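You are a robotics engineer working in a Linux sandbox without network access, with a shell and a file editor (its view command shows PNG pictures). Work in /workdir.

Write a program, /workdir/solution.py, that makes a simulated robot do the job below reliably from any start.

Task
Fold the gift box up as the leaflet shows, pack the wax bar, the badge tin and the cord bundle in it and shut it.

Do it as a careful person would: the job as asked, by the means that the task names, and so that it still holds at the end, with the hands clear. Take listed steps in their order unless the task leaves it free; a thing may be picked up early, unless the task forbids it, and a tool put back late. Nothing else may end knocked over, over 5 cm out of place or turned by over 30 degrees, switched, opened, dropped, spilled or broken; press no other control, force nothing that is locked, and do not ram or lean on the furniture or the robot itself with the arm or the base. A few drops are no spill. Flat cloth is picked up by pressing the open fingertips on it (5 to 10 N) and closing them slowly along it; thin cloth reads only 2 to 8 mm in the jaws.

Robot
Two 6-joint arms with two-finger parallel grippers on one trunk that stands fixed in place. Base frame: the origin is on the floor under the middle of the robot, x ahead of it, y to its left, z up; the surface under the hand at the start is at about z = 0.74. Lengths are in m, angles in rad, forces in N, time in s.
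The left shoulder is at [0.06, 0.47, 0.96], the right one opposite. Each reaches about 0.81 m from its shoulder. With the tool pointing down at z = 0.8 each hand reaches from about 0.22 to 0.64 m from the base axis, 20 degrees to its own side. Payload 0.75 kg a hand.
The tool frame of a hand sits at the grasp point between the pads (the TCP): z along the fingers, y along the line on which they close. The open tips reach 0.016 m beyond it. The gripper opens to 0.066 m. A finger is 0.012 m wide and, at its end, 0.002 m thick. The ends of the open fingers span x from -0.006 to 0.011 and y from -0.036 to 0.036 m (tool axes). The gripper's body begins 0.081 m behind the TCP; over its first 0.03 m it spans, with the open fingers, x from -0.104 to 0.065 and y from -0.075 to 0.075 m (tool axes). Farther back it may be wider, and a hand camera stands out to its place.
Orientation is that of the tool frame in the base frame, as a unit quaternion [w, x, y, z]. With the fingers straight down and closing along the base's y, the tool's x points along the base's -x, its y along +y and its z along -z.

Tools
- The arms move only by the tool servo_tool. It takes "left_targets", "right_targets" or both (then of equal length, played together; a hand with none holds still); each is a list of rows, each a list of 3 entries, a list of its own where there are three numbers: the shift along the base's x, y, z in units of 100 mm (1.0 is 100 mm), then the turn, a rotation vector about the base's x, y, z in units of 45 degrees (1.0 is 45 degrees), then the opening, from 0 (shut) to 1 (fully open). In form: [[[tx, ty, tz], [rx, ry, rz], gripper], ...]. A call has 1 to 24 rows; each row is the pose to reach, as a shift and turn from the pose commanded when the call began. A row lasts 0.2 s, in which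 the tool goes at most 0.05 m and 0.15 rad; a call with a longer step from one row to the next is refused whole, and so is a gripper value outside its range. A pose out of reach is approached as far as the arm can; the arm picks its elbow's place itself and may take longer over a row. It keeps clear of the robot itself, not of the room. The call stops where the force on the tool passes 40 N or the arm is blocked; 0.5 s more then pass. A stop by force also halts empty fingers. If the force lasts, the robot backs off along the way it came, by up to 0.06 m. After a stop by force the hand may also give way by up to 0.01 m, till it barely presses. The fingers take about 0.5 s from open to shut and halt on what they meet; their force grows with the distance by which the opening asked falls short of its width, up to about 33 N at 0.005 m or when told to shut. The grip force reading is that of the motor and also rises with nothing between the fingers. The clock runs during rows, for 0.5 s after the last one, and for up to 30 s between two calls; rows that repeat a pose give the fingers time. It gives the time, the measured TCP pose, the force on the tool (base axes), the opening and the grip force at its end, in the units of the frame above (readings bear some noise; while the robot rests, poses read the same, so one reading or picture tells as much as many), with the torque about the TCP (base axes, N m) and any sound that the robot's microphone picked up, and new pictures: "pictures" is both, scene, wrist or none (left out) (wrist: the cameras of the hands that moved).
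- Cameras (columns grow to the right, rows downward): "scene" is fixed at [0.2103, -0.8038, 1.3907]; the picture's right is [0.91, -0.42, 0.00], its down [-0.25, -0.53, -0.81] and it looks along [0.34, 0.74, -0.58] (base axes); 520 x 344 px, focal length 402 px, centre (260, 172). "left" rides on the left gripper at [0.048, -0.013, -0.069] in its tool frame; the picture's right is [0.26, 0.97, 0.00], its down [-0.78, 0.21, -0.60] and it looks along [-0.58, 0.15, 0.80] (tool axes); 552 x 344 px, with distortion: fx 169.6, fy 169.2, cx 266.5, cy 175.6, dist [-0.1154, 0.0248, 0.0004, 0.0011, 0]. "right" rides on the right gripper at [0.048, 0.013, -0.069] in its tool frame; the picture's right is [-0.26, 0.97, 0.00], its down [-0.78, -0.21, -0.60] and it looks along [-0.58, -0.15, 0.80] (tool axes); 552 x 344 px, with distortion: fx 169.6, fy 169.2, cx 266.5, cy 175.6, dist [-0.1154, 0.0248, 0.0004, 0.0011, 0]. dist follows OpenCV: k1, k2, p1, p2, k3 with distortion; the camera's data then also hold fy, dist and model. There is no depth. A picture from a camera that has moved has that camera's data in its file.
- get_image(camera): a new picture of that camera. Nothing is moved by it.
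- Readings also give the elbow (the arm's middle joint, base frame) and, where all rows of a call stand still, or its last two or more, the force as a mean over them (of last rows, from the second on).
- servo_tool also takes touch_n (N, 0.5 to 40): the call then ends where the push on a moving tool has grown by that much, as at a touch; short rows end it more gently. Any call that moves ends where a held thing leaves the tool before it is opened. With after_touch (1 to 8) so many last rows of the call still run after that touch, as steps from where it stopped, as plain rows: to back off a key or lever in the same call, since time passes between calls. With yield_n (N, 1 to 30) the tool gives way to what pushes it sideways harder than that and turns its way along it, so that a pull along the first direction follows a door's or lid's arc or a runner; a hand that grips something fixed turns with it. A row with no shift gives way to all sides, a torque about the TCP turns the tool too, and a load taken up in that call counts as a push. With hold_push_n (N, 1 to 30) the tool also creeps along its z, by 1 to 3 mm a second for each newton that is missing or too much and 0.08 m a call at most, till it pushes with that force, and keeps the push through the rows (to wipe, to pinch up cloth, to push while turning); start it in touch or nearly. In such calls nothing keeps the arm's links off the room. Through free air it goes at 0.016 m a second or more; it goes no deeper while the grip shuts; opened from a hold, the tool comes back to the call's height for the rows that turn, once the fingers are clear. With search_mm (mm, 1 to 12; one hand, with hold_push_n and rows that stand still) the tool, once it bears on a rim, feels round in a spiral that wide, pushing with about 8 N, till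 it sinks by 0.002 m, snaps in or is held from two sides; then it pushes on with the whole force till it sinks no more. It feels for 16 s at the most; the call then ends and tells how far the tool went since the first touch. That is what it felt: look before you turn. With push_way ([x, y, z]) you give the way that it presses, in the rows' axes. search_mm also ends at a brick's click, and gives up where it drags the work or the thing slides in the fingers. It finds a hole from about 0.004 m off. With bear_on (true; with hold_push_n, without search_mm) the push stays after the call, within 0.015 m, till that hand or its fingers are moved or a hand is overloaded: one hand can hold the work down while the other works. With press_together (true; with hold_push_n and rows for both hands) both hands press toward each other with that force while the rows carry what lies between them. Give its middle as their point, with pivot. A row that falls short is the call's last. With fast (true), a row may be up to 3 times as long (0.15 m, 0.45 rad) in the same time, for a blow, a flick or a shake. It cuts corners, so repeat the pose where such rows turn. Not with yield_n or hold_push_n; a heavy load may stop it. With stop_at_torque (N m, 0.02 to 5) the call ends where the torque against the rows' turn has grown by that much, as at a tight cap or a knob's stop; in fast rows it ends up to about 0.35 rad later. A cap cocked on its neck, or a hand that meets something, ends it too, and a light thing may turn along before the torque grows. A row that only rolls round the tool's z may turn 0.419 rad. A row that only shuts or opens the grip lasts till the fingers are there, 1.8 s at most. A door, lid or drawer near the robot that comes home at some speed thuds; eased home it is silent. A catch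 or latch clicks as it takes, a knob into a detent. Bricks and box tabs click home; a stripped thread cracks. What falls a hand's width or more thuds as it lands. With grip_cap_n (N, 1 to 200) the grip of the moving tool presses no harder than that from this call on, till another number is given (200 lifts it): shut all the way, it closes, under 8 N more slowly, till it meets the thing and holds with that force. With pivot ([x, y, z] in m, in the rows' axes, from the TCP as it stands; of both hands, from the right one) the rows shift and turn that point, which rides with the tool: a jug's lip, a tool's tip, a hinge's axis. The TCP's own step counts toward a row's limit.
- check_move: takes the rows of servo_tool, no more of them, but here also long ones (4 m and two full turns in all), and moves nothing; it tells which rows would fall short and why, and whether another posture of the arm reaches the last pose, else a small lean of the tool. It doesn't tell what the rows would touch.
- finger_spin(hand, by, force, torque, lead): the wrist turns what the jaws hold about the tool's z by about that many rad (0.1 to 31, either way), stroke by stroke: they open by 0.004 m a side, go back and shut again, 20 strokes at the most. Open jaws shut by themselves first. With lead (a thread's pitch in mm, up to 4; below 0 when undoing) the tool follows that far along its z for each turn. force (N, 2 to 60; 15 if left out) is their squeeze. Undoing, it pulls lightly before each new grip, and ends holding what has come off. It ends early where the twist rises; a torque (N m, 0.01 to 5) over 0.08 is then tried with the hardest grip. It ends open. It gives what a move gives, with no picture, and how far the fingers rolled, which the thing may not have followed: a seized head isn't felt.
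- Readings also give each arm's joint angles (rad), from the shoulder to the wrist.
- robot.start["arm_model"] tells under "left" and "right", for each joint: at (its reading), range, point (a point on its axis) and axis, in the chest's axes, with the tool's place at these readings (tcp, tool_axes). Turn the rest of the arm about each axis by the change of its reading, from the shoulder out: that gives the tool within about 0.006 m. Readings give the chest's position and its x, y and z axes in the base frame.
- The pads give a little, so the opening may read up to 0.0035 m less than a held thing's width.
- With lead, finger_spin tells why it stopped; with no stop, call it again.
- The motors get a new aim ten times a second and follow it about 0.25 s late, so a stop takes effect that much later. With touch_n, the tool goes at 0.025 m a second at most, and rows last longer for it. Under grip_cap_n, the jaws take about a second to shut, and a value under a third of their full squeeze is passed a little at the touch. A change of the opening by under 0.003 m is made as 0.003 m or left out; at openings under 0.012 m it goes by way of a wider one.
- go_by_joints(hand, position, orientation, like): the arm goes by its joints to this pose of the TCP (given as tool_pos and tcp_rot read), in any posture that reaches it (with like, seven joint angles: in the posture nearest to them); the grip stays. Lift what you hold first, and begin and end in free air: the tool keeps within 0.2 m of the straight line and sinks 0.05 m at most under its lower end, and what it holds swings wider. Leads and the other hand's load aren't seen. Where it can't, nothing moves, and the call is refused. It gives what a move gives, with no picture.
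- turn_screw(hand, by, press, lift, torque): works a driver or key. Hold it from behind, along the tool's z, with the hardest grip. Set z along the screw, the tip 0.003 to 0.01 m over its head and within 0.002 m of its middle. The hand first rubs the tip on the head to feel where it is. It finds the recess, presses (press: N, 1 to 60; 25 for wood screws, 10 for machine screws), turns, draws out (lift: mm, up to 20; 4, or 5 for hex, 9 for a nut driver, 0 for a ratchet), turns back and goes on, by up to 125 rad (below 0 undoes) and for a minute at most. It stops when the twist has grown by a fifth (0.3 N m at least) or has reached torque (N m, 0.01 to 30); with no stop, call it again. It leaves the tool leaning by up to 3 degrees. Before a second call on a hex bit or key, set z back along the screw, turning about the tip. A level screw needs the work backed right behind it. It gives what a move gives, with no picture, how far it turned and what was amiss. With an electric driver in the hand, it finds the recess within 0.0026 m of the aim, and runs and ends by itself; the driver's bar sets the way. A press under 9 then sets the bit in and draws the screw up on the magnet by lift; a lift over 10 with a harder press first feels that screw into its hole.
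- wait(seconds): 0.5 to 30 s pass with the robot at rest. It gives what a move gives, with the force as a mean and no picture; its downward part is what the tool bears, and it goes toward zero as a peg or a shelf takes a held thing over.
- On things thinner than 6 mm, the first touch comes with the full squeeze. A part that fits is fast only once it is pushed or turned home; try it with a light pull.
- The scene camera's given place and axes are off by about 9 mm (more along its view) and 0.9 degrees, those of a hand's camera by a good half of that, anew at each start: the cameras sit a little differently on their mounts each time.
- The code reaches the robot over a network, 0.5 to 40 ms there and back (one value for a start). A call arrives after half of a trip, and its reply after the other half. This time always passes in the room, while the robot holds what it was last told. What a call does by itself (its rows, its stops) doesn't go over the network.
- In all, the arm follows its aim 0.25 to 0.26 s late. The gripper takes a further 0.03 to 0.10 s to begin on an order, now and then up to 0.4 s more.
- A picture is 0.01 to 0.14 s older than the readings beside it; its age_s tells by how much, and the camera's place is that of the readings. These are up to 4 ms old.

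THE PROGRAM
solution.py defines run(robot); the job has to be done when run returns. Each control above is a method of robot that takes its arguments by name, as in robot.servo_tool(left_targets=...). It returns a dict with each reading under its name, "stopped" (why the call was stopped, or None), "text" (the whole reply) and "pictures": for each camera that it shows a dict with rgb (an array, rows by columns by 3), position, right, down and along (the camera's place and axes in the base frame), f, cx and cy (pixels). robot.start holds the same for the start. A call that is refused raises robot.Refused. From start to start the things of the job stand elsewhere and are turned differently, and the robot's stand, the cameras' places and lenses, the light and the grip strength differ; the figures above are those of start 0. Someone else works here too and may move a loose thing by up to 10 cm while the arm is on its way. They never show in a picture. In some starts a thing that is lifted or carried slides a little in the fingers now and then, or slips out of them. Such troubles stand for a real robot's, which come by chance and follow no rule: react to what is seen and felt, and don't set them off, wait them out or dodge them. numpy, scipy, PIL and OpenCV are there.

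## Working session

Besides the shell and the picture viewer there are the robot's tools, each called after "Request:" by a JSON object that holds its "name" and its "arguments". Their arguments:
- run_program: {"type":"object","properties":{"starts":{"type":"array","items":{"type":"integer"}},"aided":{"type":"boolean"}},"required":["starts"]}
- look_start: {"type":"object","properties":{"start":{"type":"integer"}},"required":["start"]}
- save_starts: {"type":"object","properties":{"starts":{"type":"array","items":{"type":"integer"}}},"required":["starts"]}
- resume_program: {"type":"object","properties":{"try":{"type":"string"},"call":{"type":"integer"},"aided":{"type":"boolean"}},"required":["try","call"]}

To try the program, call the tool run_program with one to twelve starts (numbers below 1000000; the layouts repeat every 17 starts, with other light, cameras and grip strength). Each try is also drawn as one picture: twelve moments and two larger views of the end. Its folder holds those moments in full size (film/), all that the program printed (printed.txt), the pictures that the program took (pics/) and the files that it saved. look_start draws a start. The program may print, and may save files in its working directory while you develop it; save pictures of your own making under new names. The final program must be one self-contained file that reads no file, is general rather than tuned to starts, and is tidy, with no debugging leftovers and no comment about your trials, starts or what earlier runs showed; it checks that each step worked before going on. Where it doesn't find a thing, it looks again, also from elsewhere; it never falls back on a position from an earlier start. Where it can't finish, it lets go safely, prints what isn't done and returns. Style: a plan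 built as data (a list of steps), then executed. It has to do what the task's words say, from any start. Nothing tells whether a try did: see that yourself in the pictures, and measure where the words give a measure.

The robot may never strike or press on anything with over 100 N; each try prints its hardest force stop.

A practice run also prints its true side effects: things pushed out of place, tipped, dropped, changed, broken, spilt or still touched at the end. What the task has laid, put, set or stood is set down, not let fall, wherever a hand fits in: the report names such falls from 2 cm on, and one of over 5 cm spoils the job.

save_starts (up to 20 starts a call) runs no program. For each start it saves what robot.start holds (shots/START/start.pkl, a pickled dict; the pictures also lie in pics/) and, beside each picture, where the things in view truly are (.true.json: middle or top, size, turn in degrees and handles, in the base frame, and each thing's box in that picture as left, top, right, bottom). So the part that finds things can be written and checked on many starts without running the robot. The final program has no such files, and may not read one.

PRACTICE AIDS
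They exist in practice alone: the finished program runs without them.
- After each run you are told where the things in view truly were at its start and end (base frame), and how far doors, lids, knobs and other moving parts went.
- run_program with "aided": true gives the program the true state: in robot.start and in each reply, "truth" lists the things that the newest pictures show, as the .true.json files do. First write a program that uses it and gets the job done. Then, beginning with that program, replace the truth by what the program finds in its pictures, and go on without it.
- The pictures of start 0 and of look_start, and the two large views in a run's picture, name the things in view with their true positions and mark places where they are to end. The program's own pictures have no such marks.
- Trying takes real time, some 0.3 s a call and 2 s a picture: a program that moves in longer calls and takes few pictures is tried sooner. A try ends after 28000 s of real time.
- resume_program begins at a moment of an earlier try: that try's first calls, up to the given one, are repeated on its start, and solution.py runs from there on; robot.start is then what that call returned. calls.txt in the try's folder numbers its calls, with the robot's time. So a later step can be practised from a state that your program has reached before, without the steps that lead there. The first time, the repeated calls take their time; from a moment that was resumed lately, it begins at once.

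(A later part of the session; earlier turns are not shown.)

```bash
cd /workdir && cat src/g_job.py
```

```text
# ---------------------------------------------------------------- the job

# A flap's length from its crease to its free edge, and the moment (N mm) that presses it nearly flat.
FLAPS = {'side': (51.0, 650), 'inner': (55.0, 0), 'flap': (43.0, 380), 'wing': (43.0, 380)}
LATCHED = {'front': 90, 'rim': 80, 'inner': 99, 'front ear+': 90, 'front ear-': 90, 'side+': 89.5, 'side-': 89.5}
SIDES = ('side+', 'side-')
PINCHED_TO, MOST_LEAN = 134, 41  # leaning any farther, the hand would meet the wall opposite
STAND_X, LEAFLET_X, STAND_TOP = 185.0, 680.0, 865.0  # the free table lies between the robot's stand and the leaflet
TURNING_PLACE = flat_pose(510, -450, 90)
MIDDLE = flat_pose(340, 0, 180)  # where both hands reach the box
UPRIGHT_REACH, LEANING_REACH = 570.0, 730.0  # from a shoulder, with the fingers straight down and slanted
HANDOVER = (385.0, 35.0)
SLOTS = ((445, 320), (545, 320), (520, 220), (505, 135), (590, 310), (560, 230))
PACKING, SHUTTING = flat_pose(322, 40, 180), flat_pose(345, -30, 180)
SEATS = {CORD.name: (-23, 33, 90), BAR.name: (12, -30, 0), TIN.name: (31, 28, 0)}  # in the box frame
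ITEM_GRIP = grip_pose((0, 0, 4), Y)


def cosd(angle):
    return np.cos(np.radians(angle))


def sind(angle):
    return np.sin(np.radians(angle))


def set_of(bend):
    """The angle that a crease keeps after it has been held bent."""
    return max(0.62 * (bend - 8), 0)


HAND_BODY = np.array(corners((-28, 28), (-75, 0, 75), (-72, -95)) + corners((65,), (-30, 30), (-60, -88))
                     + corners((-104,), (-28, 28), (-80, -130)) + corners((-35, 35), (-35, 35), (-130, -180, -230)))


def room(side, poses):
    """How freely (about degrees) a hand takes these poses, for its joints, the stand and the leaflet."""
    body = np.vstack([apply(tool, HAND_BODY) for tool in poses])
    stand = np.maximum(body[:, 0] - STAND_X, body[:, 2] - STAND_TOP).min()
    leaflet = np.min(LEAFLET_X + 0.35 * (body[:, 2] - TABLE_Z) - body[:, 0])
    return min(ease(side, poses), stand / 2, leaflet / 2)


def clearance(poses, other):
    """About how far a hand in these poses stays from the other hand."""
    body = np.vstack([apply(tool, HAND_BODY) for tool in poses])
    return np.linalg.norm(body[:, None] - apply(other, HAND_BODY), axis=2).min() - 25


def distance(arm, place):
    return np.linalg.norm((place[:3, 3] - shoulder_of(arm.side))[:2])


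def stretched(arm, point):
    """The tool with its tips at a point, slanted as much as the reach demands."""
    back = (shoulder_of(arm.side) - point)[:2]
    return grip_pose(point, back, np.degrees(np.arcsin(np.clip((np.linalg.norm(back) - 560) / 225, 0, 0.75))), -90)


def nearer(place, by_right):
    """Where to slide a far item so that the left hand can take it."""
    shoulder = shoulder_of('left')[:2]
    return HANDOVER if by_right else shoulder + (UPRIGHT_REACH - 35) * unit(place[:2, 3] - shoulder)


def inner_wall(front, curl, radius, off=0.0):
    """A point of the inner wall's middle line, so far from its crease and so far off toward its outer face."""
    poses = panel_poses({'front': front, 'rim': curl / 2, 'inner': curl / 2})
    return apply(poses['inner'], (0, -INNER_Y - radius, CARD / 2 - off))


class Flap:
    """Tool poses, in the box frame, for raising a flap that lies on the table."""

    def __init__(self, crease, roll):
        panel = PANELS['rim' if crease == 'inner' else crease]
        self.crease, self.point, self.way, self.roll = crease, panel.point, panel.way, roll
        self.length, self.moment = FLAPS[crease.rstrip('+-')]
        self.grip = self.pinch(24, 90)

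    def at(self, out, height):
        return self.point + out * self.way + (height - CARD / 2) * Z

    def by_outer_tip(self, out, height, lean, opening):
        return grip_pose(self.at(out, height), -self.way, lean, self.roll, -opening / 2)

    def by_inner_tip(self, inset, height, lean, opening):
        return grip_pose(self.at(-inset, CARD + height + 2.2 * max(sind(lean), 0)), -self.way, lean, self.roll, opening / 2)

    def pinch(self, radius, angle):
        return grip_pose(self.at(radius * cosd(angle), CARD / 2 + radius * sind(angle)), -self.way, min(angle - 90, MOST_LEAN), self.roll)

    def pressing(self, radius, angle, lean, opening):
        """With the outer fingertip on the flap's outer face."""
        out, height = rot(Z, angle)[:2, :2] @ (radius, -CARD / 2)
        return self.by_outer_tip(out, CARD / 2 + height, lean, opening)

    def sweep(self):
        return [self.by_inner_tip(15, 0, 40, OPEN)] + [self.pinch(self.length - 10, angle) for angle in range(135, 44, -15)]

    def levering(self, inset, lean, rest):
        """With the inner tip on the blank and the flap's edge on the outer finger: the flap's angle and the opening."""
        lead = np.degrees(np.arcsin(sind(rest) + (CARD / 2 + inset * sind(lean)) / self.length))
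        return lean + lead, inset * cosd(lean) + self.length * cosd(lead)


class Job:
    packed = ()

    def __init__(self, robot):
        self.robot = robot
        self.arms = {side: Arm(robot, side) for side in ('right', 'left')}
        self.first = [Picture(name, robot.start['pictures'][name], self.arms[name].joints if name in self.arms else None)
                      for name in ('scene', 'right', 'left')]
        self.estimate = Estimate({p.name: fit_mount(p.name, [(p, self.arms[p.name].opening)])[0] for p in self.first[1:]})
        self.places = {}
        for arm in self.arms.values():
            arm.estimate = self.estimate
            arm.synchronise()

    @property
    def box(self):
        return self.estimate.box

    @property
    def angles(self):
        return self.estimate.angles

    @property
    def right(self):
        return self.arms['right']

    @property
    def left(self):
        return self.arms['left']

    def other(self, arm):
        return self.left if arm is self.right else self.right

    # ------------------------------------------------------------ looking

    def take_in(self, pictures):
        """Update the estimate; gives how well the pictures agree with it (above 0: well enough)."""
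        scores = [self.estimate.update(picture) for picture in pictures]
        return sum(score if score > 0 else 4 * score for score in scores)

    def refind(self, pictures, shift, turn):
        """Search the pictures for the box, within so much of where it was."""
        estimate = self.estimate
        x, P = estimate.x.copy(), estimate.P.copy()
        best = (0, x, P)
        for place in [estimate.box] + estimate.search(pictures, shift, turn)[:3]:
            estimate.x, estimate.P = x.copy(), P.copy()
            estimate.expect_box(place, 15, 5)
            best = max(best, (self.take_in(pictures), estimate.x, estimate.P), key=lambda found: found[0])
        score, estimate.x, estimate.P = best
        return score > 0

    def glance(self, arm, which='wrist'):
        self.estimate.loosen()
        return self.take_in(arm.pictures(which)) > 0

    def look(self, arm, which='wrist'):
        """Bring the estimate up to date; where the box is not as expected, search for it, also from higher up."""
        if self.glance(arm, which):
            return
        for attempt in range(4):
            for crease in self.estimate.loose:
                self.estimate.expect_crease(crease, self.angles[crease], max(self.estimate.spread(crease), 3 + 2 * attempt))
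            if self.refind(arm.pictures('both'), 140, 36):
                return
            arm.travel(grip_pose(tip_of(arm.aim) * (1, 1, 0) + (-20 * attempt, 0, TABLE_Z + 150), Y))
        raise Trouble('the box is not to be seen')

    def find_box(self):
        self.estimate.expect_box(flat_pose(450, -150, 0), 15, 5)
        if not self.refind(self.first, 220, 180):
            raise Trouble('the box is not to be seen')
        self.near, self.far = '+-' if self.box[0, 0] < 0 else '-+'

    def park(self, arm):
        """Take a hand out to its own side."""
        rest = grip_pose((330, 380 if arm.side == 'left' else -380, TABLE_Z + 170), Y)
        if np.linalg.norm(tip_of(arm.aim) - tip_of(rest)) > 5:
            arm.travel(rest, OPEN, 150)

    def make_way(self, arm):
        self.park(self.other(arm))

    def easiest(self, arm, options, poses):
        """The option whose poses suit the arm best."""
        def merit(option):
            run = poses(option)
            q = joints_for(arm.side, run[0])
            free = min(room(arm.side, run), clearance(run, self.other(arm).aim) / 2, 15)
            return free - (9 if q is None else np.abs(q - arm.aim_joints).max() / 60)
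        return max(options, key=merit)

    # ------------------------------------------------------------ moving the box

    def freedom(self, crease, box):
        """How freely the right hand can work a crease with the box at a place."""
        return max(room('right', [box @ tool for tool in Flap(crease, roll).sweep()]) for roll in (0, 180))

    def place_for(self, crease, yaws):
        """A place for the box, clear of the other things, at which the right hand can work this crease freely."""
        def merit(box):
            spread = apply(box, card)
            border = min(spread[:, 0].min() - STAND_X, LEAFLET_X - spread[:, 0].max(), spread[:, 1].min() + 830) / 2 + 10
            way = np.linalg.norm((box - self.box)[:2, 3]) + 3 * abs(wrap(yaw_of(box) - yaw_of(self.box)))
            return min(self.freedom(crease, box), border, 18) - way / 100 - max(spread[:, 1].max() - clear_to, 0) / 10
        card = card_points(self.angles)[::4]
        clear_to = max(min(place[1, 3] for place in self.places.values()) - 90, -80)
        hinge = inv(pose(p=PANELS[crease].point * (1, 1, 0)))
        places = [flat_pose(x, y, yaw) @ hinge for x in (365, 385, 405) for y in range(-560, -230, 45) for yaw in yaws]
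        return max(places, key=merit)

    def drag_box(self, arm, target):
        """Slide the box a stretch toward a place, with the fingertips pressed on its floor or its lid."""
        def on_card(height):
            return grip_pose(apply(self.box, (0, spot, CARD + height)), Y)
        spot = min((205,) if self.packed else (0, 205),
                   key=lambda y: abs(np.linalg.norm(apply(self.box, (0, y, 0)) - shoulder_of(arm.side)) - 450))
        arm.travel(on_card(70), OPEN, 70)
        self.look(arm)
        arm.follow(Stop(on_card(55)), Stop(on_card(6)))
        arm.press(on_card(0), 15)
        shift = (target - self.box)[:3, 3] * (1, 1, 0)
        shift = unit(shift) * min(np.linalg.norm(shift), 140)
        arm.follow(Stop(push=arm.push + 8 * unit(shift)), Stop(pose(p=shift + 6 * unit(shift)) @ arm.aim), speed=12)
        self.estimate.expect_box(pose(p=shift) @ self.box, 14, 4)
        arm.follow(Stop(arm.tool, push=NO_PUSH), Stop(raised(arm.tool, 75)))
        self.look(arm, 'both')

    def carry_box(self, arm, wall, places):
        """Slide the box through some places by one of its standing walls."""
        arm.travel(raised(self.box @ wall.grip, 55), 50, 75)
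        self.look(arm)
        arm.follow(Stop(self.box @ wall.grip))
        arm.follow(Stop(opening=0), grip_cap_n=200)
        if 0.5 < arm.opening < 9:
            arm.follow(*(Stop(box @ wall.grip) for box in places), speed=16, turn=3)
            self.estimate.expect_box(places[-1], 6, 3)
        arm.follow(Stop(opening=50), Stop(), Stop(raised(arm.aim, 55)))
        self.look(arm, 'both')

    def move_box(self, place):
        """One move of the box toward a place: by a side wall if the hand can, else by its floor or lid."""
        def grips(wall):
            return [blend(a, b, t, NOUGHT) @ wall.grip for a, b in zip((self.box, *path), path) for t in (0, 0.5, 1)]
        arm = self.right
        self.make_way(arm)
        walls = [Flap(side, roll) for side in SIDES if self.angles[side] > 70 for roll in (0, 180)]
        shift, turn = apart(place, self.box)
        handy = flat_pose(np.clip(place[0, 3], 350, 420), min(place[1, 3], -150), yaw_of(place))
        paths = [[TURNING_PLACE, place], [TURNING_PLACE, handy], [TURNING_PLACE]] if turn > 100 else [[place]]
        if turn <= 100 and (shift > 90 or turn > 5):
            paths += [[blend(self.box, place, 0.5, NOUGHT)]] * (shift > 90) + [[handy], [blend(self.box, handy, 0.5, NOUGHT)]] * (turn > 5)
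        for path in paths if walls else ():
            wall = self.easiest(arm, walls, grips)
            if room(arm.side, grips(wall)) > 0:
                return self.carry_box(arm, wall, path)
        self.drag_box(arm, handy if walls and turn > 5 else place)

    def bring_box(self, place):
        """Move the box to a place, unless it is about there."""
        for _ in range(8):
            shift, turn = apart(place, self.box)
            if shift < 20 and turn < 6:
                return
            self.move_box(place)
        raise Trouble('the box does not move')

    def present(self, crease, yaws):
        """Move the box till the right hand can work a crease freely."""
        for _ in range(8):
            free = self.freedom(crease, self.box)
            if free > 12:
                return
            place = self.place_for(crease, yaws or [yaw_of(self.box)])
            if free > max(self.freedom(crease, place) - 5, 3):
                return
            self.move_box(place)
        raise Trouble('the box does not move')

    # ------------------------------------------------------------ folding

    def doubt(self, *creases):
        """Have the next look measure these creases afresh."""
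        for crease in creases:
            if abs(self.angles[crease]) > 3:
                self.estimate.expect_crease(crease, self.angles[crease], 7)

    def look_at_flap(self, arm, flap):
        """Measure a flap: a standing one from inside, where its edge shows against the table."""
        out = -50 if self.angles[flap.crease] > 55 else flap.length - 10
        arm.travel(self.box @ flap.by_outer_tip(out, 80, 0, OPEN), OPEN, 70)
        self.doubt(flap.crease)
        self.look(arm)
        return self.angles[flap.crease]

    def pry(self, arm, flap, rest, leans=(11, 19, 27, 35)):
        """Lift a low flap: one fingertip holds the blank down while the other finger levers the edge up."""
        def fork(lean, opening=OPEN, height=0):
            return self.box @ flap.by_inner_tip(inset, height, lean, opening)

        def lever(lean):
            span = flap.levering(inset, lean, rest)[1]
            return Stop(fork(lean, span), span - 11)

        def level_by_feel():
            for lean in np.arange(-3.4, -0.9, 0.4):
                arm.follow(Stop(fork(lean)))
                if arm.moment @ self.box[:3, :3] @ np.cross(flap.way, Z) < -0.33:
                    return lean
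        flat = rest < 12
        inset, first = min(OPEN - flap.length * cosd(rest) - (3 if flat else 5), 17), -3.8 if flat else 0
        arm.follow(Stop(fork(first, height=45), OPEN), Stop(fork(first, height=10 + rest / 2)))
        self.look(arm)
        arm.approach(fork(first, height=25), fork(first, height=4), 1.6)
        arm.press(fork(first, height=1.4 * flat), 24)
        inset = (flap.point - apply(inv(self.box), tip_of(arm.tool))) @ flap.way + OPEN / 2
        level, reached = level_by_feel() if flat else first, 0
        if level is not None:
            arm.bear(25)
            arm.follow(lever(level), Stop(), Stop(), Stop(), grip_cap_n=15)
            for last, lean in zip((level, *leans), leans):
                if arm.grip < 5:
                    break
                arm.follow(*map(lever, np.linspace(last, lean, 4)[1:]), turn=1.3)
                arm.bear(25)
                if arm.grip >= 5:
                    reached = flap.levering(inset, lean, rest)[0]
                    arm.wait(8 if lean == leans[-1] else 3)
            arm.follow(Stop(opening=min(arm.opening + 3, OPEN), push=0.5 * arm.push), Stop(), grip_cap_n=200)
        arm.follow(Stop(push=NO_PUSH), Stop(raised(arm.aim, 4), OPEN), Stop(), Stop(raised(arm.aim, 60)))
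        return reached

    def bend(self, arm, flap, rest, angle):
        """Pinch a flap that stands a little off the table and bend it up, long enough for the crease to set."""
        out, height = flap.length * cosd(rest), flap.length * sind(rest)
        depth, first = min((height - 4) / sind(50), flap.length - 26), max(rest + 8, 45)
        tip, radius = (out - depth * cosd(50), height - depth * sind(50)), flap.length - depth
        entry = [self.box @ flap.by_outer_tip(*place, -45, 44) for place in ((out + 12, 55), (out + 8, tip[1]), tip)]
        arm.follow(Stop(entry[0], 44))
        arm.follow(*map(Stop, entry[1:]), speed=8)
        arm.follow(Stop(self.box @ flap.pinch(radius, first), 14), Stop(opening=0), Stop(), Stop(), speed=4, grip_cap_n=200)
        reached = 0
        if 0.5 < arm.opening < 9:
            arm.follow(*(Stop(self.box @ flap.pinch(radius + 3, a), push=(45 - a) / 15 * Z) for a in np.linspace(first, 90, 4)), turn=2.2)
            if 0.5 < arm.opening < 4.5:
                reached = angle
                arm.follow(*(Stop(self.box @ flap.pinch(radius + 3, a), push=-7 * Z) for a in np.linspace(90, angle, 4)[1:]), turn=2.2)
                arm.wait(6)
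                arm.follow(*(Stop(self.box @ flap.pinch(radius + 3, a), push=-3 * Z) for a in np.linspace(angle, angle - 45, 4)[1:]))
        arm.follow(Stop(opening=40, push=NO_PUSH), Stop(), Stop(raised(arm.aim, 55)))
        return reached

    def squash(self, arm, flap, rest, angle):
        """Pinch a standing flap by its edge, swing it over, press it down with the outer fingertip and let it up."""
        def pressing(bend, lean, opening, moment):
            way = unit(cosd(bend) * Z - 0.55 * sind(bend) * self.box[:3, :3] @ flap.way)
            return Stop(self.box @ flap.pressing(radius, bend, lean, opening), opening, moment / radius * way)
        radius, first = flap.length - 11, np.clip(rest, 65, 95)
        arm.follow(Stop(self.box @ flap.pinch(flap.length + 25, first), 40), Stop(self.box @ flap.pinch(radius, first)), speed=12)
        arm.follow(Stop(opening=0), Stop(), Stop(), grip_cap_n=200)
        if 0.5 < arm.opening < 9:
            arm.follow(*(Stop(self.box @ flap.pinch(radius, a), push=-7 * Z) for a in np.linspace(first, PINCHED_TO, 6)[1:]), turn=2.2)
        held = 0.5 < arm.opening < 4.5
        if held:
            arm.follow(Stop(push=pressing(PINCHED_TO, 0, 0, 450).push), Stop(), pressing(137, 33, 12, 450), pressing(144, 22, 16, 450), turn=2)
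            arm.follow(pressing(151, 12, 22, (450 + flap.moment) / 2), pressing(angle, 2, 28, flap.moment), turn=1.5)
            for _ in range(2):
                excess = tip_of(arm.tool)[2] - tip_of(arm.aim)[2]
                arm.follow(Stop(push=arm.push - np.clip(2 * excess, 0, np.clip(29 - arm.force[2], 0, 6)) * Z))
                arm.wait(4)
            arm.follow(*(pressing(a, 0, 28, m) for a, m in ((140, 220), (120, 50), (100, 0), (90, 0))), speed=4)
        arm.follow(Stop(opening=40, push=NO_PUSH), Stop(), Stop(raised(arm.aim, 50)))
        return angle * held

    def fold(self, crease, wanted, angle, *yaws):
        """Stand up a flap that lies on the table, till it stays at the wanted angle."""
        arm = self.right
        for attempt in range(14):
            self.present(crease, yaws)
            flap = self.easiest(arm, [Flap(crease, roll) for roll in (0, 180)], lambda f: [self.box @ t for t in f.sweep()])
            rest = self.look_at_flap(arm, flap)
            if rest >= wanted:
                return
            if rest > 58:
                bent = self.squash(arm, flap, rest, angle + 4 * (rest > 80))
            elif rest > 28 - attempt:
                bent = self.bend(arm, flap, rest, min(angle, 120))
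            else:
                bent = self.pry(arm, flap, max(rest, 0), (11, 19, 27, 35) if rest < 12 else (10, 19, 28))
            self.estimate.expect_box(pose(p=-8 * (bent > 90) * self.box[:3, :3] @ flap.way) @ self.box, 9, 3)
            self.estimate.expect_crease(crease, max(set_of(bent), rest), 7)
            for ear in (name for name, panel in PANELS.items() if panel.parent == crease and bent > PINCHED_TO):
                self.estimate.expect_crease(ear, -20, 5.5)
        raise Trouble(f'the {crease} does not stay up')
```

```bash
cd /workdir && cat src/h_job.py src/i_job.py
```

```text
    def hold_down(self, arm, y, force):
        """Set a hand's open fingertips on the blank's middle line, its camera toward the tray, and bear on them."""
        def on_card(height):
            return self.box @ grip_pose((0, y, CARD + height), np.sign(-y) * -X)
        arm.travel(on_card(70), OPEN, 90)
        self.look(arm)
        arm.follow(Stop(on_card(25)), Stop(on_card(6)))
        arm.press(on_card(0), force)

    def lift_off(self, arm, height=80):
        arm.follow(Stop(push=NO_PUSH), Stop(raised(arm.aim, height)))

    def turn_ear(self, arm, ear):
        """Pinch an ear from above and swing it inward, long enough for its crease to set."""
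        sx, sy = np.sign(PANELS[ear].point[:2])

        def pinch(roll, angle, height=0, out=0):
            hinge = vec(sx * HALF_W, sy * EAR_Y, 0)
            grip = grip_pose(hinge + (sx * out, sy * 36, 30 + height), X, 0, roll)
            return self.box @ turn_about(hinge, Z, sx * sy * angle) @ grip
        rest = self.angles[ear]
        angles = np.linspace(rest, 143, 9)
        roll = self.easiest(arm, (0, 180), lambda r: [pinch(r, a) for a in angles])
        arm.travel(pinch(roll, rest, 50), 40, 80)
        self.doubt(ear)
        self.look(arm)
        before, rest = self.box, self.angles[ear]
        angles = np.linspace(rest, 143, 9)
        arm.follow(Stop(pinch(roll, rest, 30, 5)), Stop(pinch(roll, rest, 0, 3)), speed=12)
        arm.follow(Stop(pinch(roll, rest), 0), Stop(), Stop(), grip_cap_n=200)
        held = 0.5 < arm.opening < 9
        if held:
            arm.follow(*(Stop(pinch(roll, a)) for a in angles[1:]), turn=3.2)
            arm.wait(8)
            held = 0.5 < arm.opening < 9
            arm.follow(*(Stop(pinch(roll, a)) for a in np.linspace(143, 84, 4)[1:]))
        arm.follow(Stop(opening=26), Stop(), Stop(raised(arm.aim, 55)))
        self.estimate.expect_box(before, 4, 3)
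        if held:
            self.estimate.expect_crease(ear, set_of(143), 5)
        self.look(arm, 'both')
        if held:
            slip = sx * sy * wrap(yaw_of(self.box) - yaw_of(before))
            self.estimate.expect_crease(ear, min(self.angles[ear], set_of(143 - slip)), 3)

    def tuck_ears(self, end):
        """Swing both ears of the back or the front inward while the other hand holds the blank."""
        arm, holder, spot = (self.right, self.left, -160) if end == 'back' else (self.left, self.right, 210)
        ears = [ear for ear in (end + ' ear+', end + ' ear-') if self.angles[ear] < 68]
        self.bring_box(MIDDLE)
        self.park(arm)
        self.hold_down(holder, spot, 16)
        for ear in ears * 2:
            if self.angles[ear] < 68:
                self.turn_ear(arm, ear)
        self.lift_off(holder)
        if min(self.angles[ear] for ear in ears) < 68:
            raise Trouble(f'the {end} ears do not stay in')

    # ------------------------------------------------------------ the front wall

    @property
    def front(self):
        """The front wall's angle, and how far the rim and the inner wall are curled over together."""
        return self.angles['front'], self.angles['rim'] + self.angles['inner']

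    def expect_front(self, front, curl, spread):
        self.estimate.expect_crease('front', front, spread if front else 1)
        self.estimate.expect_crease('rim', curl / 2, 2)
        self.estimate.expect_crease('inner', curl / 2, spread)

    def raise_front(self, arm, flap):
        """Pinch the inner wall and stand the front wall up with it."""
        def pinch(front, curl):
            return self.box @ grip_pose(inner_wall(front, curl, 48 - depth), Y, front + curl - 90, flap.roll)
        front, curl = self.front
        first = max(front + curl, 45)
        edge, along = inner_wall(front, curl, 48), vec(0, -cosd(first + 5), sind(first + 5))
        depth = min((edge[2] - 4) / along[2], 24)
        tip = edge - depth * along
        entry = [self.box @ grip_pose(point, Y, first - 90, flap.roll, -22) for point in
                 (edge + (0, -12, 35), (0, edge[1] - 8, tip[2]), tip)]
        arm.follow(Stop(entry[0], 44))
        arm.follow(*map(Stop, entry[1:]), speed=8)
        arm.follow(Stop(pinch(front, first - front), 14), Stop(opening=0), Stop(), Stop(), speed=4)
        held = 0.5 < arm.opening < 9
        if held:
            for a, b in ((front, max(front, 25)), (max(front, 25), 60), (60, 90)):
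                arm.follow(*(Stop(pinch(angle, 45 - angle / 5), push=-5 * Z) for angle in np.linspace(a, b, 4)[1:]), turn=2.0)
            arm.wait(10)
            arm.follow(Stop(pinch(72, 22), push=NO_PUSH), Stop(pinch(55, 18)))
            self.expect_front(set_of(90), 16, 7)
        arm.follow(Stop(opening=40), Stop(), Stop(raised(arm.aim, 50)))

    def roll_over(self, arm, flap):
        """Roll the inner wall over the ears with one fingertip, and squeeze it home against the other."""
        def stop(front, curl, off=0, load=1):
            tip = inner_wall(front, curl, 38, CARD / 2 + off)
            lean = np.interp(curl, (70, 172), (32, 0))
            span = (tip[1] + HALF_D + CARD / 2) / cosd(lean)
            opening = min(span + np.interp(curl, (60, 100, 140), (40, 0, -3)), OPEN) if curl > 60 else OPEN
            normal = unit(inner_wall(front, curl, 38, 0) - tip)
            push = np.interp(front + curl, (75, 125, 180, 230, 270), (0, 6, 7, 3, 0)) * normal
            push -= np.interp(curl, (90, 140), (0, 8)) * Z
            return Stop(self.box @ grip_pose(tip, Y, -lean, flap.roll, opening / 2 + 1), opening, load * push)
        front, curl = self.front
        start = stop(front, curl, 14)
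        arm.travel(raised(start.pose, 30), OPEN, 110)
        arm.follow(start, speed=10)
        path = [(front, curl)] + [(90, angle) for angle in range(30, 181, 15) if angle > curl + 5]
        for a, b in zip(path, path[1:]):
            arm.follow(*(stop(*state) for state in np.linspace(a, b, 4)), speed=2.0)
            chain(self, arm)
        latch(self, arm)
        arm.follow(Stop(opening=14), Stop(), Stop())
        arm.follow(*(stop(90, angle, 2, 0) for angle in range(165, 89, -15)), speed=5)
        arm.follow(Stop(raised(arm.aim, 50), OPEN))
        self.expect_front(90, 180, 2)
        snap(self, arm)

    def start_front(self):
        """Lift the inner wall's edge off the table."""
        arm = self.left
        self.make_way(arm)
        flap = self.easiest(arm, [Flap('inner', roll) for roll in (0, 180)], lambda f: [self.box @ f.pinch(24, a) for a in (130, 90, 45)])
        for _ in range(5):
            self.look_at_flap(arm, flap)
            if sum(self.front) > 11:
                return
            reached = self.pry(arm, flap, 0, (11, 19, 27, 35, 42))
            self.estimate.expect_box(self.box, 6, 2)
            self.expect_front(0, 2 * set_of(reached / 2), 7)
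        raise Trouble('the inner wall does not come up')

    # ------------------------------------------------------------ the things to pack

    def spot(self, item, pictures, floor=TABLE_Z):
        """Note where the pictures show an item best; gives by how much its outline missed."""
        found = [item.locate(picture, self.estimate.camera(picture), floor) for picture in pictures]
        found = [(miss + 3 * (picture.name == 'scene'), place) for picture, (place, miss) in zip(pictures, found)]
        miss, place = min(found, key=lambda fit: fit[0])
        if miss < 30:
            self.places[item.name] = place
        return miss

    def search_for(self, item):
        """Look for an item from high above the table, with one hand after the other."""
        for side, x, y in (('left', 420, 250), ('left', 420, 80), ('right', 420, -110), ('right', 420, -330)):
            arm = self.arms[side]
            self.make_way(arm)
            arm.travel(grip_pose((x, y, TABLE_Z + 190), Y), OPEN, 150)
            if self.spot(item, arm.pictures('both')) < 12:
                return
        raise Trouble(f'the {item.name} is not to be seen')

    def sight(self, arm, item):
        """Hover over an item till the hand's camera shows it whole; False if it lies out of this hand's reach."""
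        for attempt in range(5):
            before = self.places[item.name]
            if distance(arm, before) > LEANING_REACH:
                return False
            arm.travel(stretched(arm, before[:3, 3] + (85 + 15 * attempt) * Z), OPEN, 85)
            miss = self.spot(item, arm.pictures('both' if attempt else 'wrist'))
            if miss < 3 + attempt and np.linalg.norm((self.places[item.name] - before)[:3, 3]) < 40:
                return True
            if miss >= 30 and attempt:
                self.search_for(item)
                self.make_way(arm)
        raise Trouble(f'the {item.name} is not to be made out')

    def drag_item(self, arm, item, goal):
        """Slide an item with the shut fingertips pressed on its top."""
        start = self.places[item.name][:3, 3]
        path = [start + t * (vec(*goal, TABLE_Z) - start) for t in np.linspace(0, 1, 6)]
        arm.follow(Stop(stretched(arm, start + 50 * Z), 0), Stop(stretched(arm, start + 26 * Z)))
        arm.press(stretched(arm, start + 19 * Z), 9)
        arm.follow(*(Stop(stretched(arm, point + 19 * Z)) for point in path), speed=10, turn=2.5)
        arm.follow(Stop(arm.tool, push=NO_PUSH), Stop(raised(arm.tool, 60)))
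        self.places[item.name] = flat_pose(*tip_of(arm.tool)[:2], yaw_of(self.places[item.name]))

    def draw_near(self, item):
        """Get an item under the left hand, within its reach from straight above."""
        for _ in range(7):
            place = self.places[item.name]
            far = distance(self.left, place) > max(distance(self.right, place), LEANING_REACH - 30)
            arm = self.right if far else self.left
            self.make_way(arm)
            if not self.sight(arm, item):
                continue
            if arm is self.left and distance(arm, self.places[item.name]) < UPRIGHT_REACH:
                return
            self.drag_item(arm, item, nearer(self.places[item.name], far))
        raise Trouble(f'the {item.name} stays out of reach')

    def pick(self, item):
        """Take an item up with the left hand."""
        arm = self.left
        for _ in range(4):
            self.draw_near(item)
            grips = item.grips(self.places[item.name])
            grip = self.easiest(arm, grips, lambda tool: [raised(tool, 60), tool])
            arm.travel(raised(grip, 60), OPEN, 60)
            if self.spot(item, arm.pictures()) > 7:
                continue
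            grips = item.grips(self.places[item.name])
            seen = min(grips, key=lambda tool: np.linalg.norm(rotvec(tool @ inv(grip))))
            if np.linalg.norm((seen - grip)[:3, 3]) > 25 or np.linalg.norm(rotvec(seen @ inv(grip))) > 30:
                continue
            arm.follow(Stop(raised(seen, 30)), Stop(seen), speed=9)
            if tip_of(arm.tool)[2] < tip_of(seen)[2] + 6:
                arm.follow(Stop(opening=0), Stop(), grip_cap_n=20)
                if self.holds(item):
                    return
            arm.follow(Stop(opening=OPEN), Stop(), Stop(raised(arm.aim, 70)))
        raise Trouble(f'the {item.name} could not be taken up')

    def holds(self, item):
        return abs(self.left.opening + 1.5 - item.width) < 6 and self.left.grip > 6

    def set_down(self, item, place):
        """Carry the held item low over the table to a place, lower it and let go; False if it left the fingers."""
        arm = self.left
        grip = self.easiest(arm, item.grips(place, 180), lambda tool: [raised(tool, 60), tool])
        arm.travel(raised(grip, 30), None, 34)
        return self.lower(item, grip, 12)

    def lower(self, item, grip, slack):
        arm = self.left
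        kept = self.holds(item)
        if kept:
            arm.follow(Stop(raised(grip, 6)), Stop(grip, push=-2 * Z), speed=8)
            self.places[item.name] = grip @ inv(ITEM_GRIP)
        arm.follow(Stop(opening=item.width + slack), Stop(), Stop(), Stop(raised(arm.aim, 70), push=NO_PUSH))
        return kept

    def find_items(self):
        for item in ITEMS:
            if self.spot(item, self.first) >= 12:
                self.search_for(item)

    def clear_away(self):
        """Move the items to the left, out of the way of the folding and within the left hand's reach."""
        for item in sorted(ITEMS, key=lambda item: distance(self.left, self.places[item.name])):
            others = [self.places[other.name] for other in ITEMS if other is not item]
            taken = [place[:2, 3] for place in others]
            taken += [nearer(place, False) for place in others if UPRIGHT_REACH < distance(self.left, place) < LEANING_REACH]
            slot = max(SLOTS, key=lambda xy: min(np.linalg.norm(np.subtract(taken, xy), axis=1).min(), 100))
            for _ in range(4):
                self.pick(item)
                if self.set_down(item, flat_pose(*slot, 90)):
                    break
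            else:
                raise Trouble(f'the {item.name} keeps slipping')

    def put_in(self, item):
        """Carry the held item to the tray, lift it over the wall and set it on its seat."""
        def grips():
            return item.grips(self.box @ flat_pose(*SEATS[item.name], CARD), 180)
        arm = self.left
        grip = self.easiest(arm, grips(), lambda tool: [raised(tool, 60), tool])
        line = np.linspace(arm.aim[:3, 3], grip[:3, 3], 20)
        outside = line[PANELS['floor'].outside(apply(inv(self.box), line)[:, :2]) > 75]
        if len(outside):
            arm.travel(raised(pose(grip[:3, :3], outside[-1]), 30), None, 34)
        self.look(arm, 'both')
        grip = min(grips(), key=lambda tool: np.linalg.norm(rotvec(tool @ inv(grip))))
        if self.holds(item):
            arm.travel(raised(grip, 61), None, 68)
        return self.lower(item, grip, 6)

    def pack(self, item):
        for _ in range(4):
            self.pick(item)
            if self.put_in(item):
                self.packed += (item.name,)
                return

    # ------------------------------------------------------------ the lid

    def on_lid(self, tool, back, lid):
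        """Where a pose on the flat lid gets to when the back wall and the lid are bent."""
        return self.box @ panel_poses({'back': back, 'lid': lid})['lid'] @ tool

    def together(self, pairs):
        """Move both hands at once through pairs of stops, left and right, one pair to a row."""
        targets = {}
        for arm, stops in zip((self.left, self.right), zip(*pairs)):
            targets.update(arm.targets(arm.rows(stops, np.inf, np.inf)))
        reply = self.robot.servo_tool(**targets, pictures='none')
        if self.left.halted(reply) | self.right.halted(reply):
            raise Trouble('the arms halted')

    def hold_tray(self):
        """Bear on the wax bar with the left hand, leaning away from the lid."""
        def on_bar(height):
            return self.box @ grip_pose((*SEATS[BAR.name][:2], CARD + 19 + height), -Y, 25, 90)
        arm = self.left
        arm.travel(on_bar(60), 44, 85)
        self.look(arm)
        arm.follow(Stop(on_bar(30)), Stop(on_bar(6)))
        arm.press(on_bar(0), 13)

    def lift_lid(self):
        """Pinch a wing and lift the lid with it, long enough for the creases to keep it off the table."""
        def run(grip):
            return [self.on_lid(grip, angle, angle) for angle in np.linspace(0, 33, 7)]
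        arm = self.right
        grip = self.easiest(arm, [grip_pose((s * WING_X, 222, 22), Y, 35, roll) for s in (1, -1) for roll in (90, -90)], run)
        arm.travel(raised(run(grip)[0], 50), 40, 80)
        self.look(arm)
        arm.follow(Stop(raised(run(grip)[0], 30)), Stop(run(grip)[0]), speed=12)
        arm.follow(Stop(opening=0), Stop(), Stop(), grip_cap_n=200)
        if 0.5 < arm.opening < 9:
            arm.follow(*map(Stop, run(grip)[1:]), speed=10, turn=3)
            arm.wait(8)
            arm.follow(*map(Stop, run(grip)[:1:-1]), speed=14, turn=4)
            for crease in ('back', 'lid'):
                self.estimate.expect_crease(crease, 11, 4)
        arm.follow(Stop(opening=40), Stop(), Stop(raised(arm.aim, 60)))

    def behind_lid(self, total, push=None):
        """One right fingertip on the lid's outer face; once the lid is over the tray, the other backs the back wall."""
        lid = np.interp(total, (0, 78, 129, 190), (0, 39, 39, 100))
        tip = apply(panel_poses({'back': total - lid, 'lid': lid})['lid'], (0, LID_Y + np.interp(total, (55, 110), (130, 50)), -1))
        _, behind, below = vec(0, HALF_D, 43) - tip
        lean = np.degrees(np.arctan2(-below, max(behind, -below)))
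        opening = np.hypot(behind, below) if total > 140 else np.interp(total, (20, 60), (14, 57))
        return Stop(self.box @ grip_pose(tip, Y, lean if total > 140 else 45, 180, -opening / 2), opening, push)

    def before_flap(self, lid, flap, off=0.0):
        """The left fingertips at the flap's outer face, never as low as the rim."""
        _, y, z = apply(panel_poses({'back': 90, 'lid': lid, 'flap': flap})['flap'], (0, FLAP_Y + 31, -off))
        return self.box @ grip_pose((0, y - 3, max(z - 3.7, 59.5)), -Y, 50, 90)

    def swing_lid(self):
        arm = self.right
        start = self.behind_lid(9)
        back = pose(p=50 * self.box[:3, 1]) @ start.pose
        arm.travel(raised(back, 50), start.opening, 130)
        arm.follow(Stop(back), start, speed=12)
        for a in range(10, 110, 35):
            arm.follow(*(self.behind_lid(total) for total in range(a, a + 36, 5)), speed=10)
        arm.wait(6)
        self.lift_off(self.left, 50)
        self.left.follow(Stop(pose(p=-55 * self.box[:3, 1]) @ self.before_flap(64, 62), OPEN))
        for total in (125, 135, 145, 155):
            arm.follow(self.behind_lid(total - 5), self.behind_lid(total), speed=3)

    def tuck_flap(self):
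        left, right = self.left, self.right
        for crease, angle in (('back', 90), ('back ear+', 90), ('back ear-', 90)):
            self.estimate.expect_crease(crease, angle, 0.5)
        for _ in range(2):
            right.follow(self.behind_lid(155), speed=3)
            self.estimate.expect_crease('lid', 64, 3.5)
            self.estimate.expect_box(self.box, 4, 1)
            self.look(left, 'both')
        lid, flap = self.angles['lid'], self.angles['flap']
        ahead, inward = 155 - lid, self.box[:3, 1]

        def pair(lid, flap, load):
            return Stop(self.before_flap(lid, flap), push=6 * load * inward), self.behind_lid(lid + ahead, -load * (4 * inward + 2 * Z))
        left.follow(Stop(self.before_flap(lid, flap, 14)), Stop(self.before_flap(lid, flap, 2)), speed=8)
        for part in np.split(np.linspace(0, 1, 15), 3):
            self.together([pair(lid, flap + t * (111 - flap), t) for t in part])
            _show(left, 'in'); _show(right, 'in')
        snap(self, left)
        for part in np.split(np.linspace(0, 1, 20), 4):
            self.together([pair(lid + t * (81 - lid), 111, 1) for t in part])
            _show(left, 'down'); _show(right, 'down')
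        snap(self, left)
        left.follow(Stop(push=NO_PUSH), Stop(pose(p=-60 * inward) @ left.aim), speed=5)
        for total in (174, 177, 180):
            right.follow(self.behind_lid(total, -8 * Z), speed=4)

    def shut_lid(self):
        arm = self.right
        for force in (14, 20):
            arm.follow(Stop(push=-force * Z), Stop())
        arm.wait(12)
        arm.follow(Stop(push=NO_PUSH), Stop(raised(arm.aim, 10)), speed=3)
        arm.follow(Stop(raised(arm.aim, 150)), speed=8)
        snap(self, arm)
        for _ in range(3):
            arm.wait(20)
        snap(self, arm)
```

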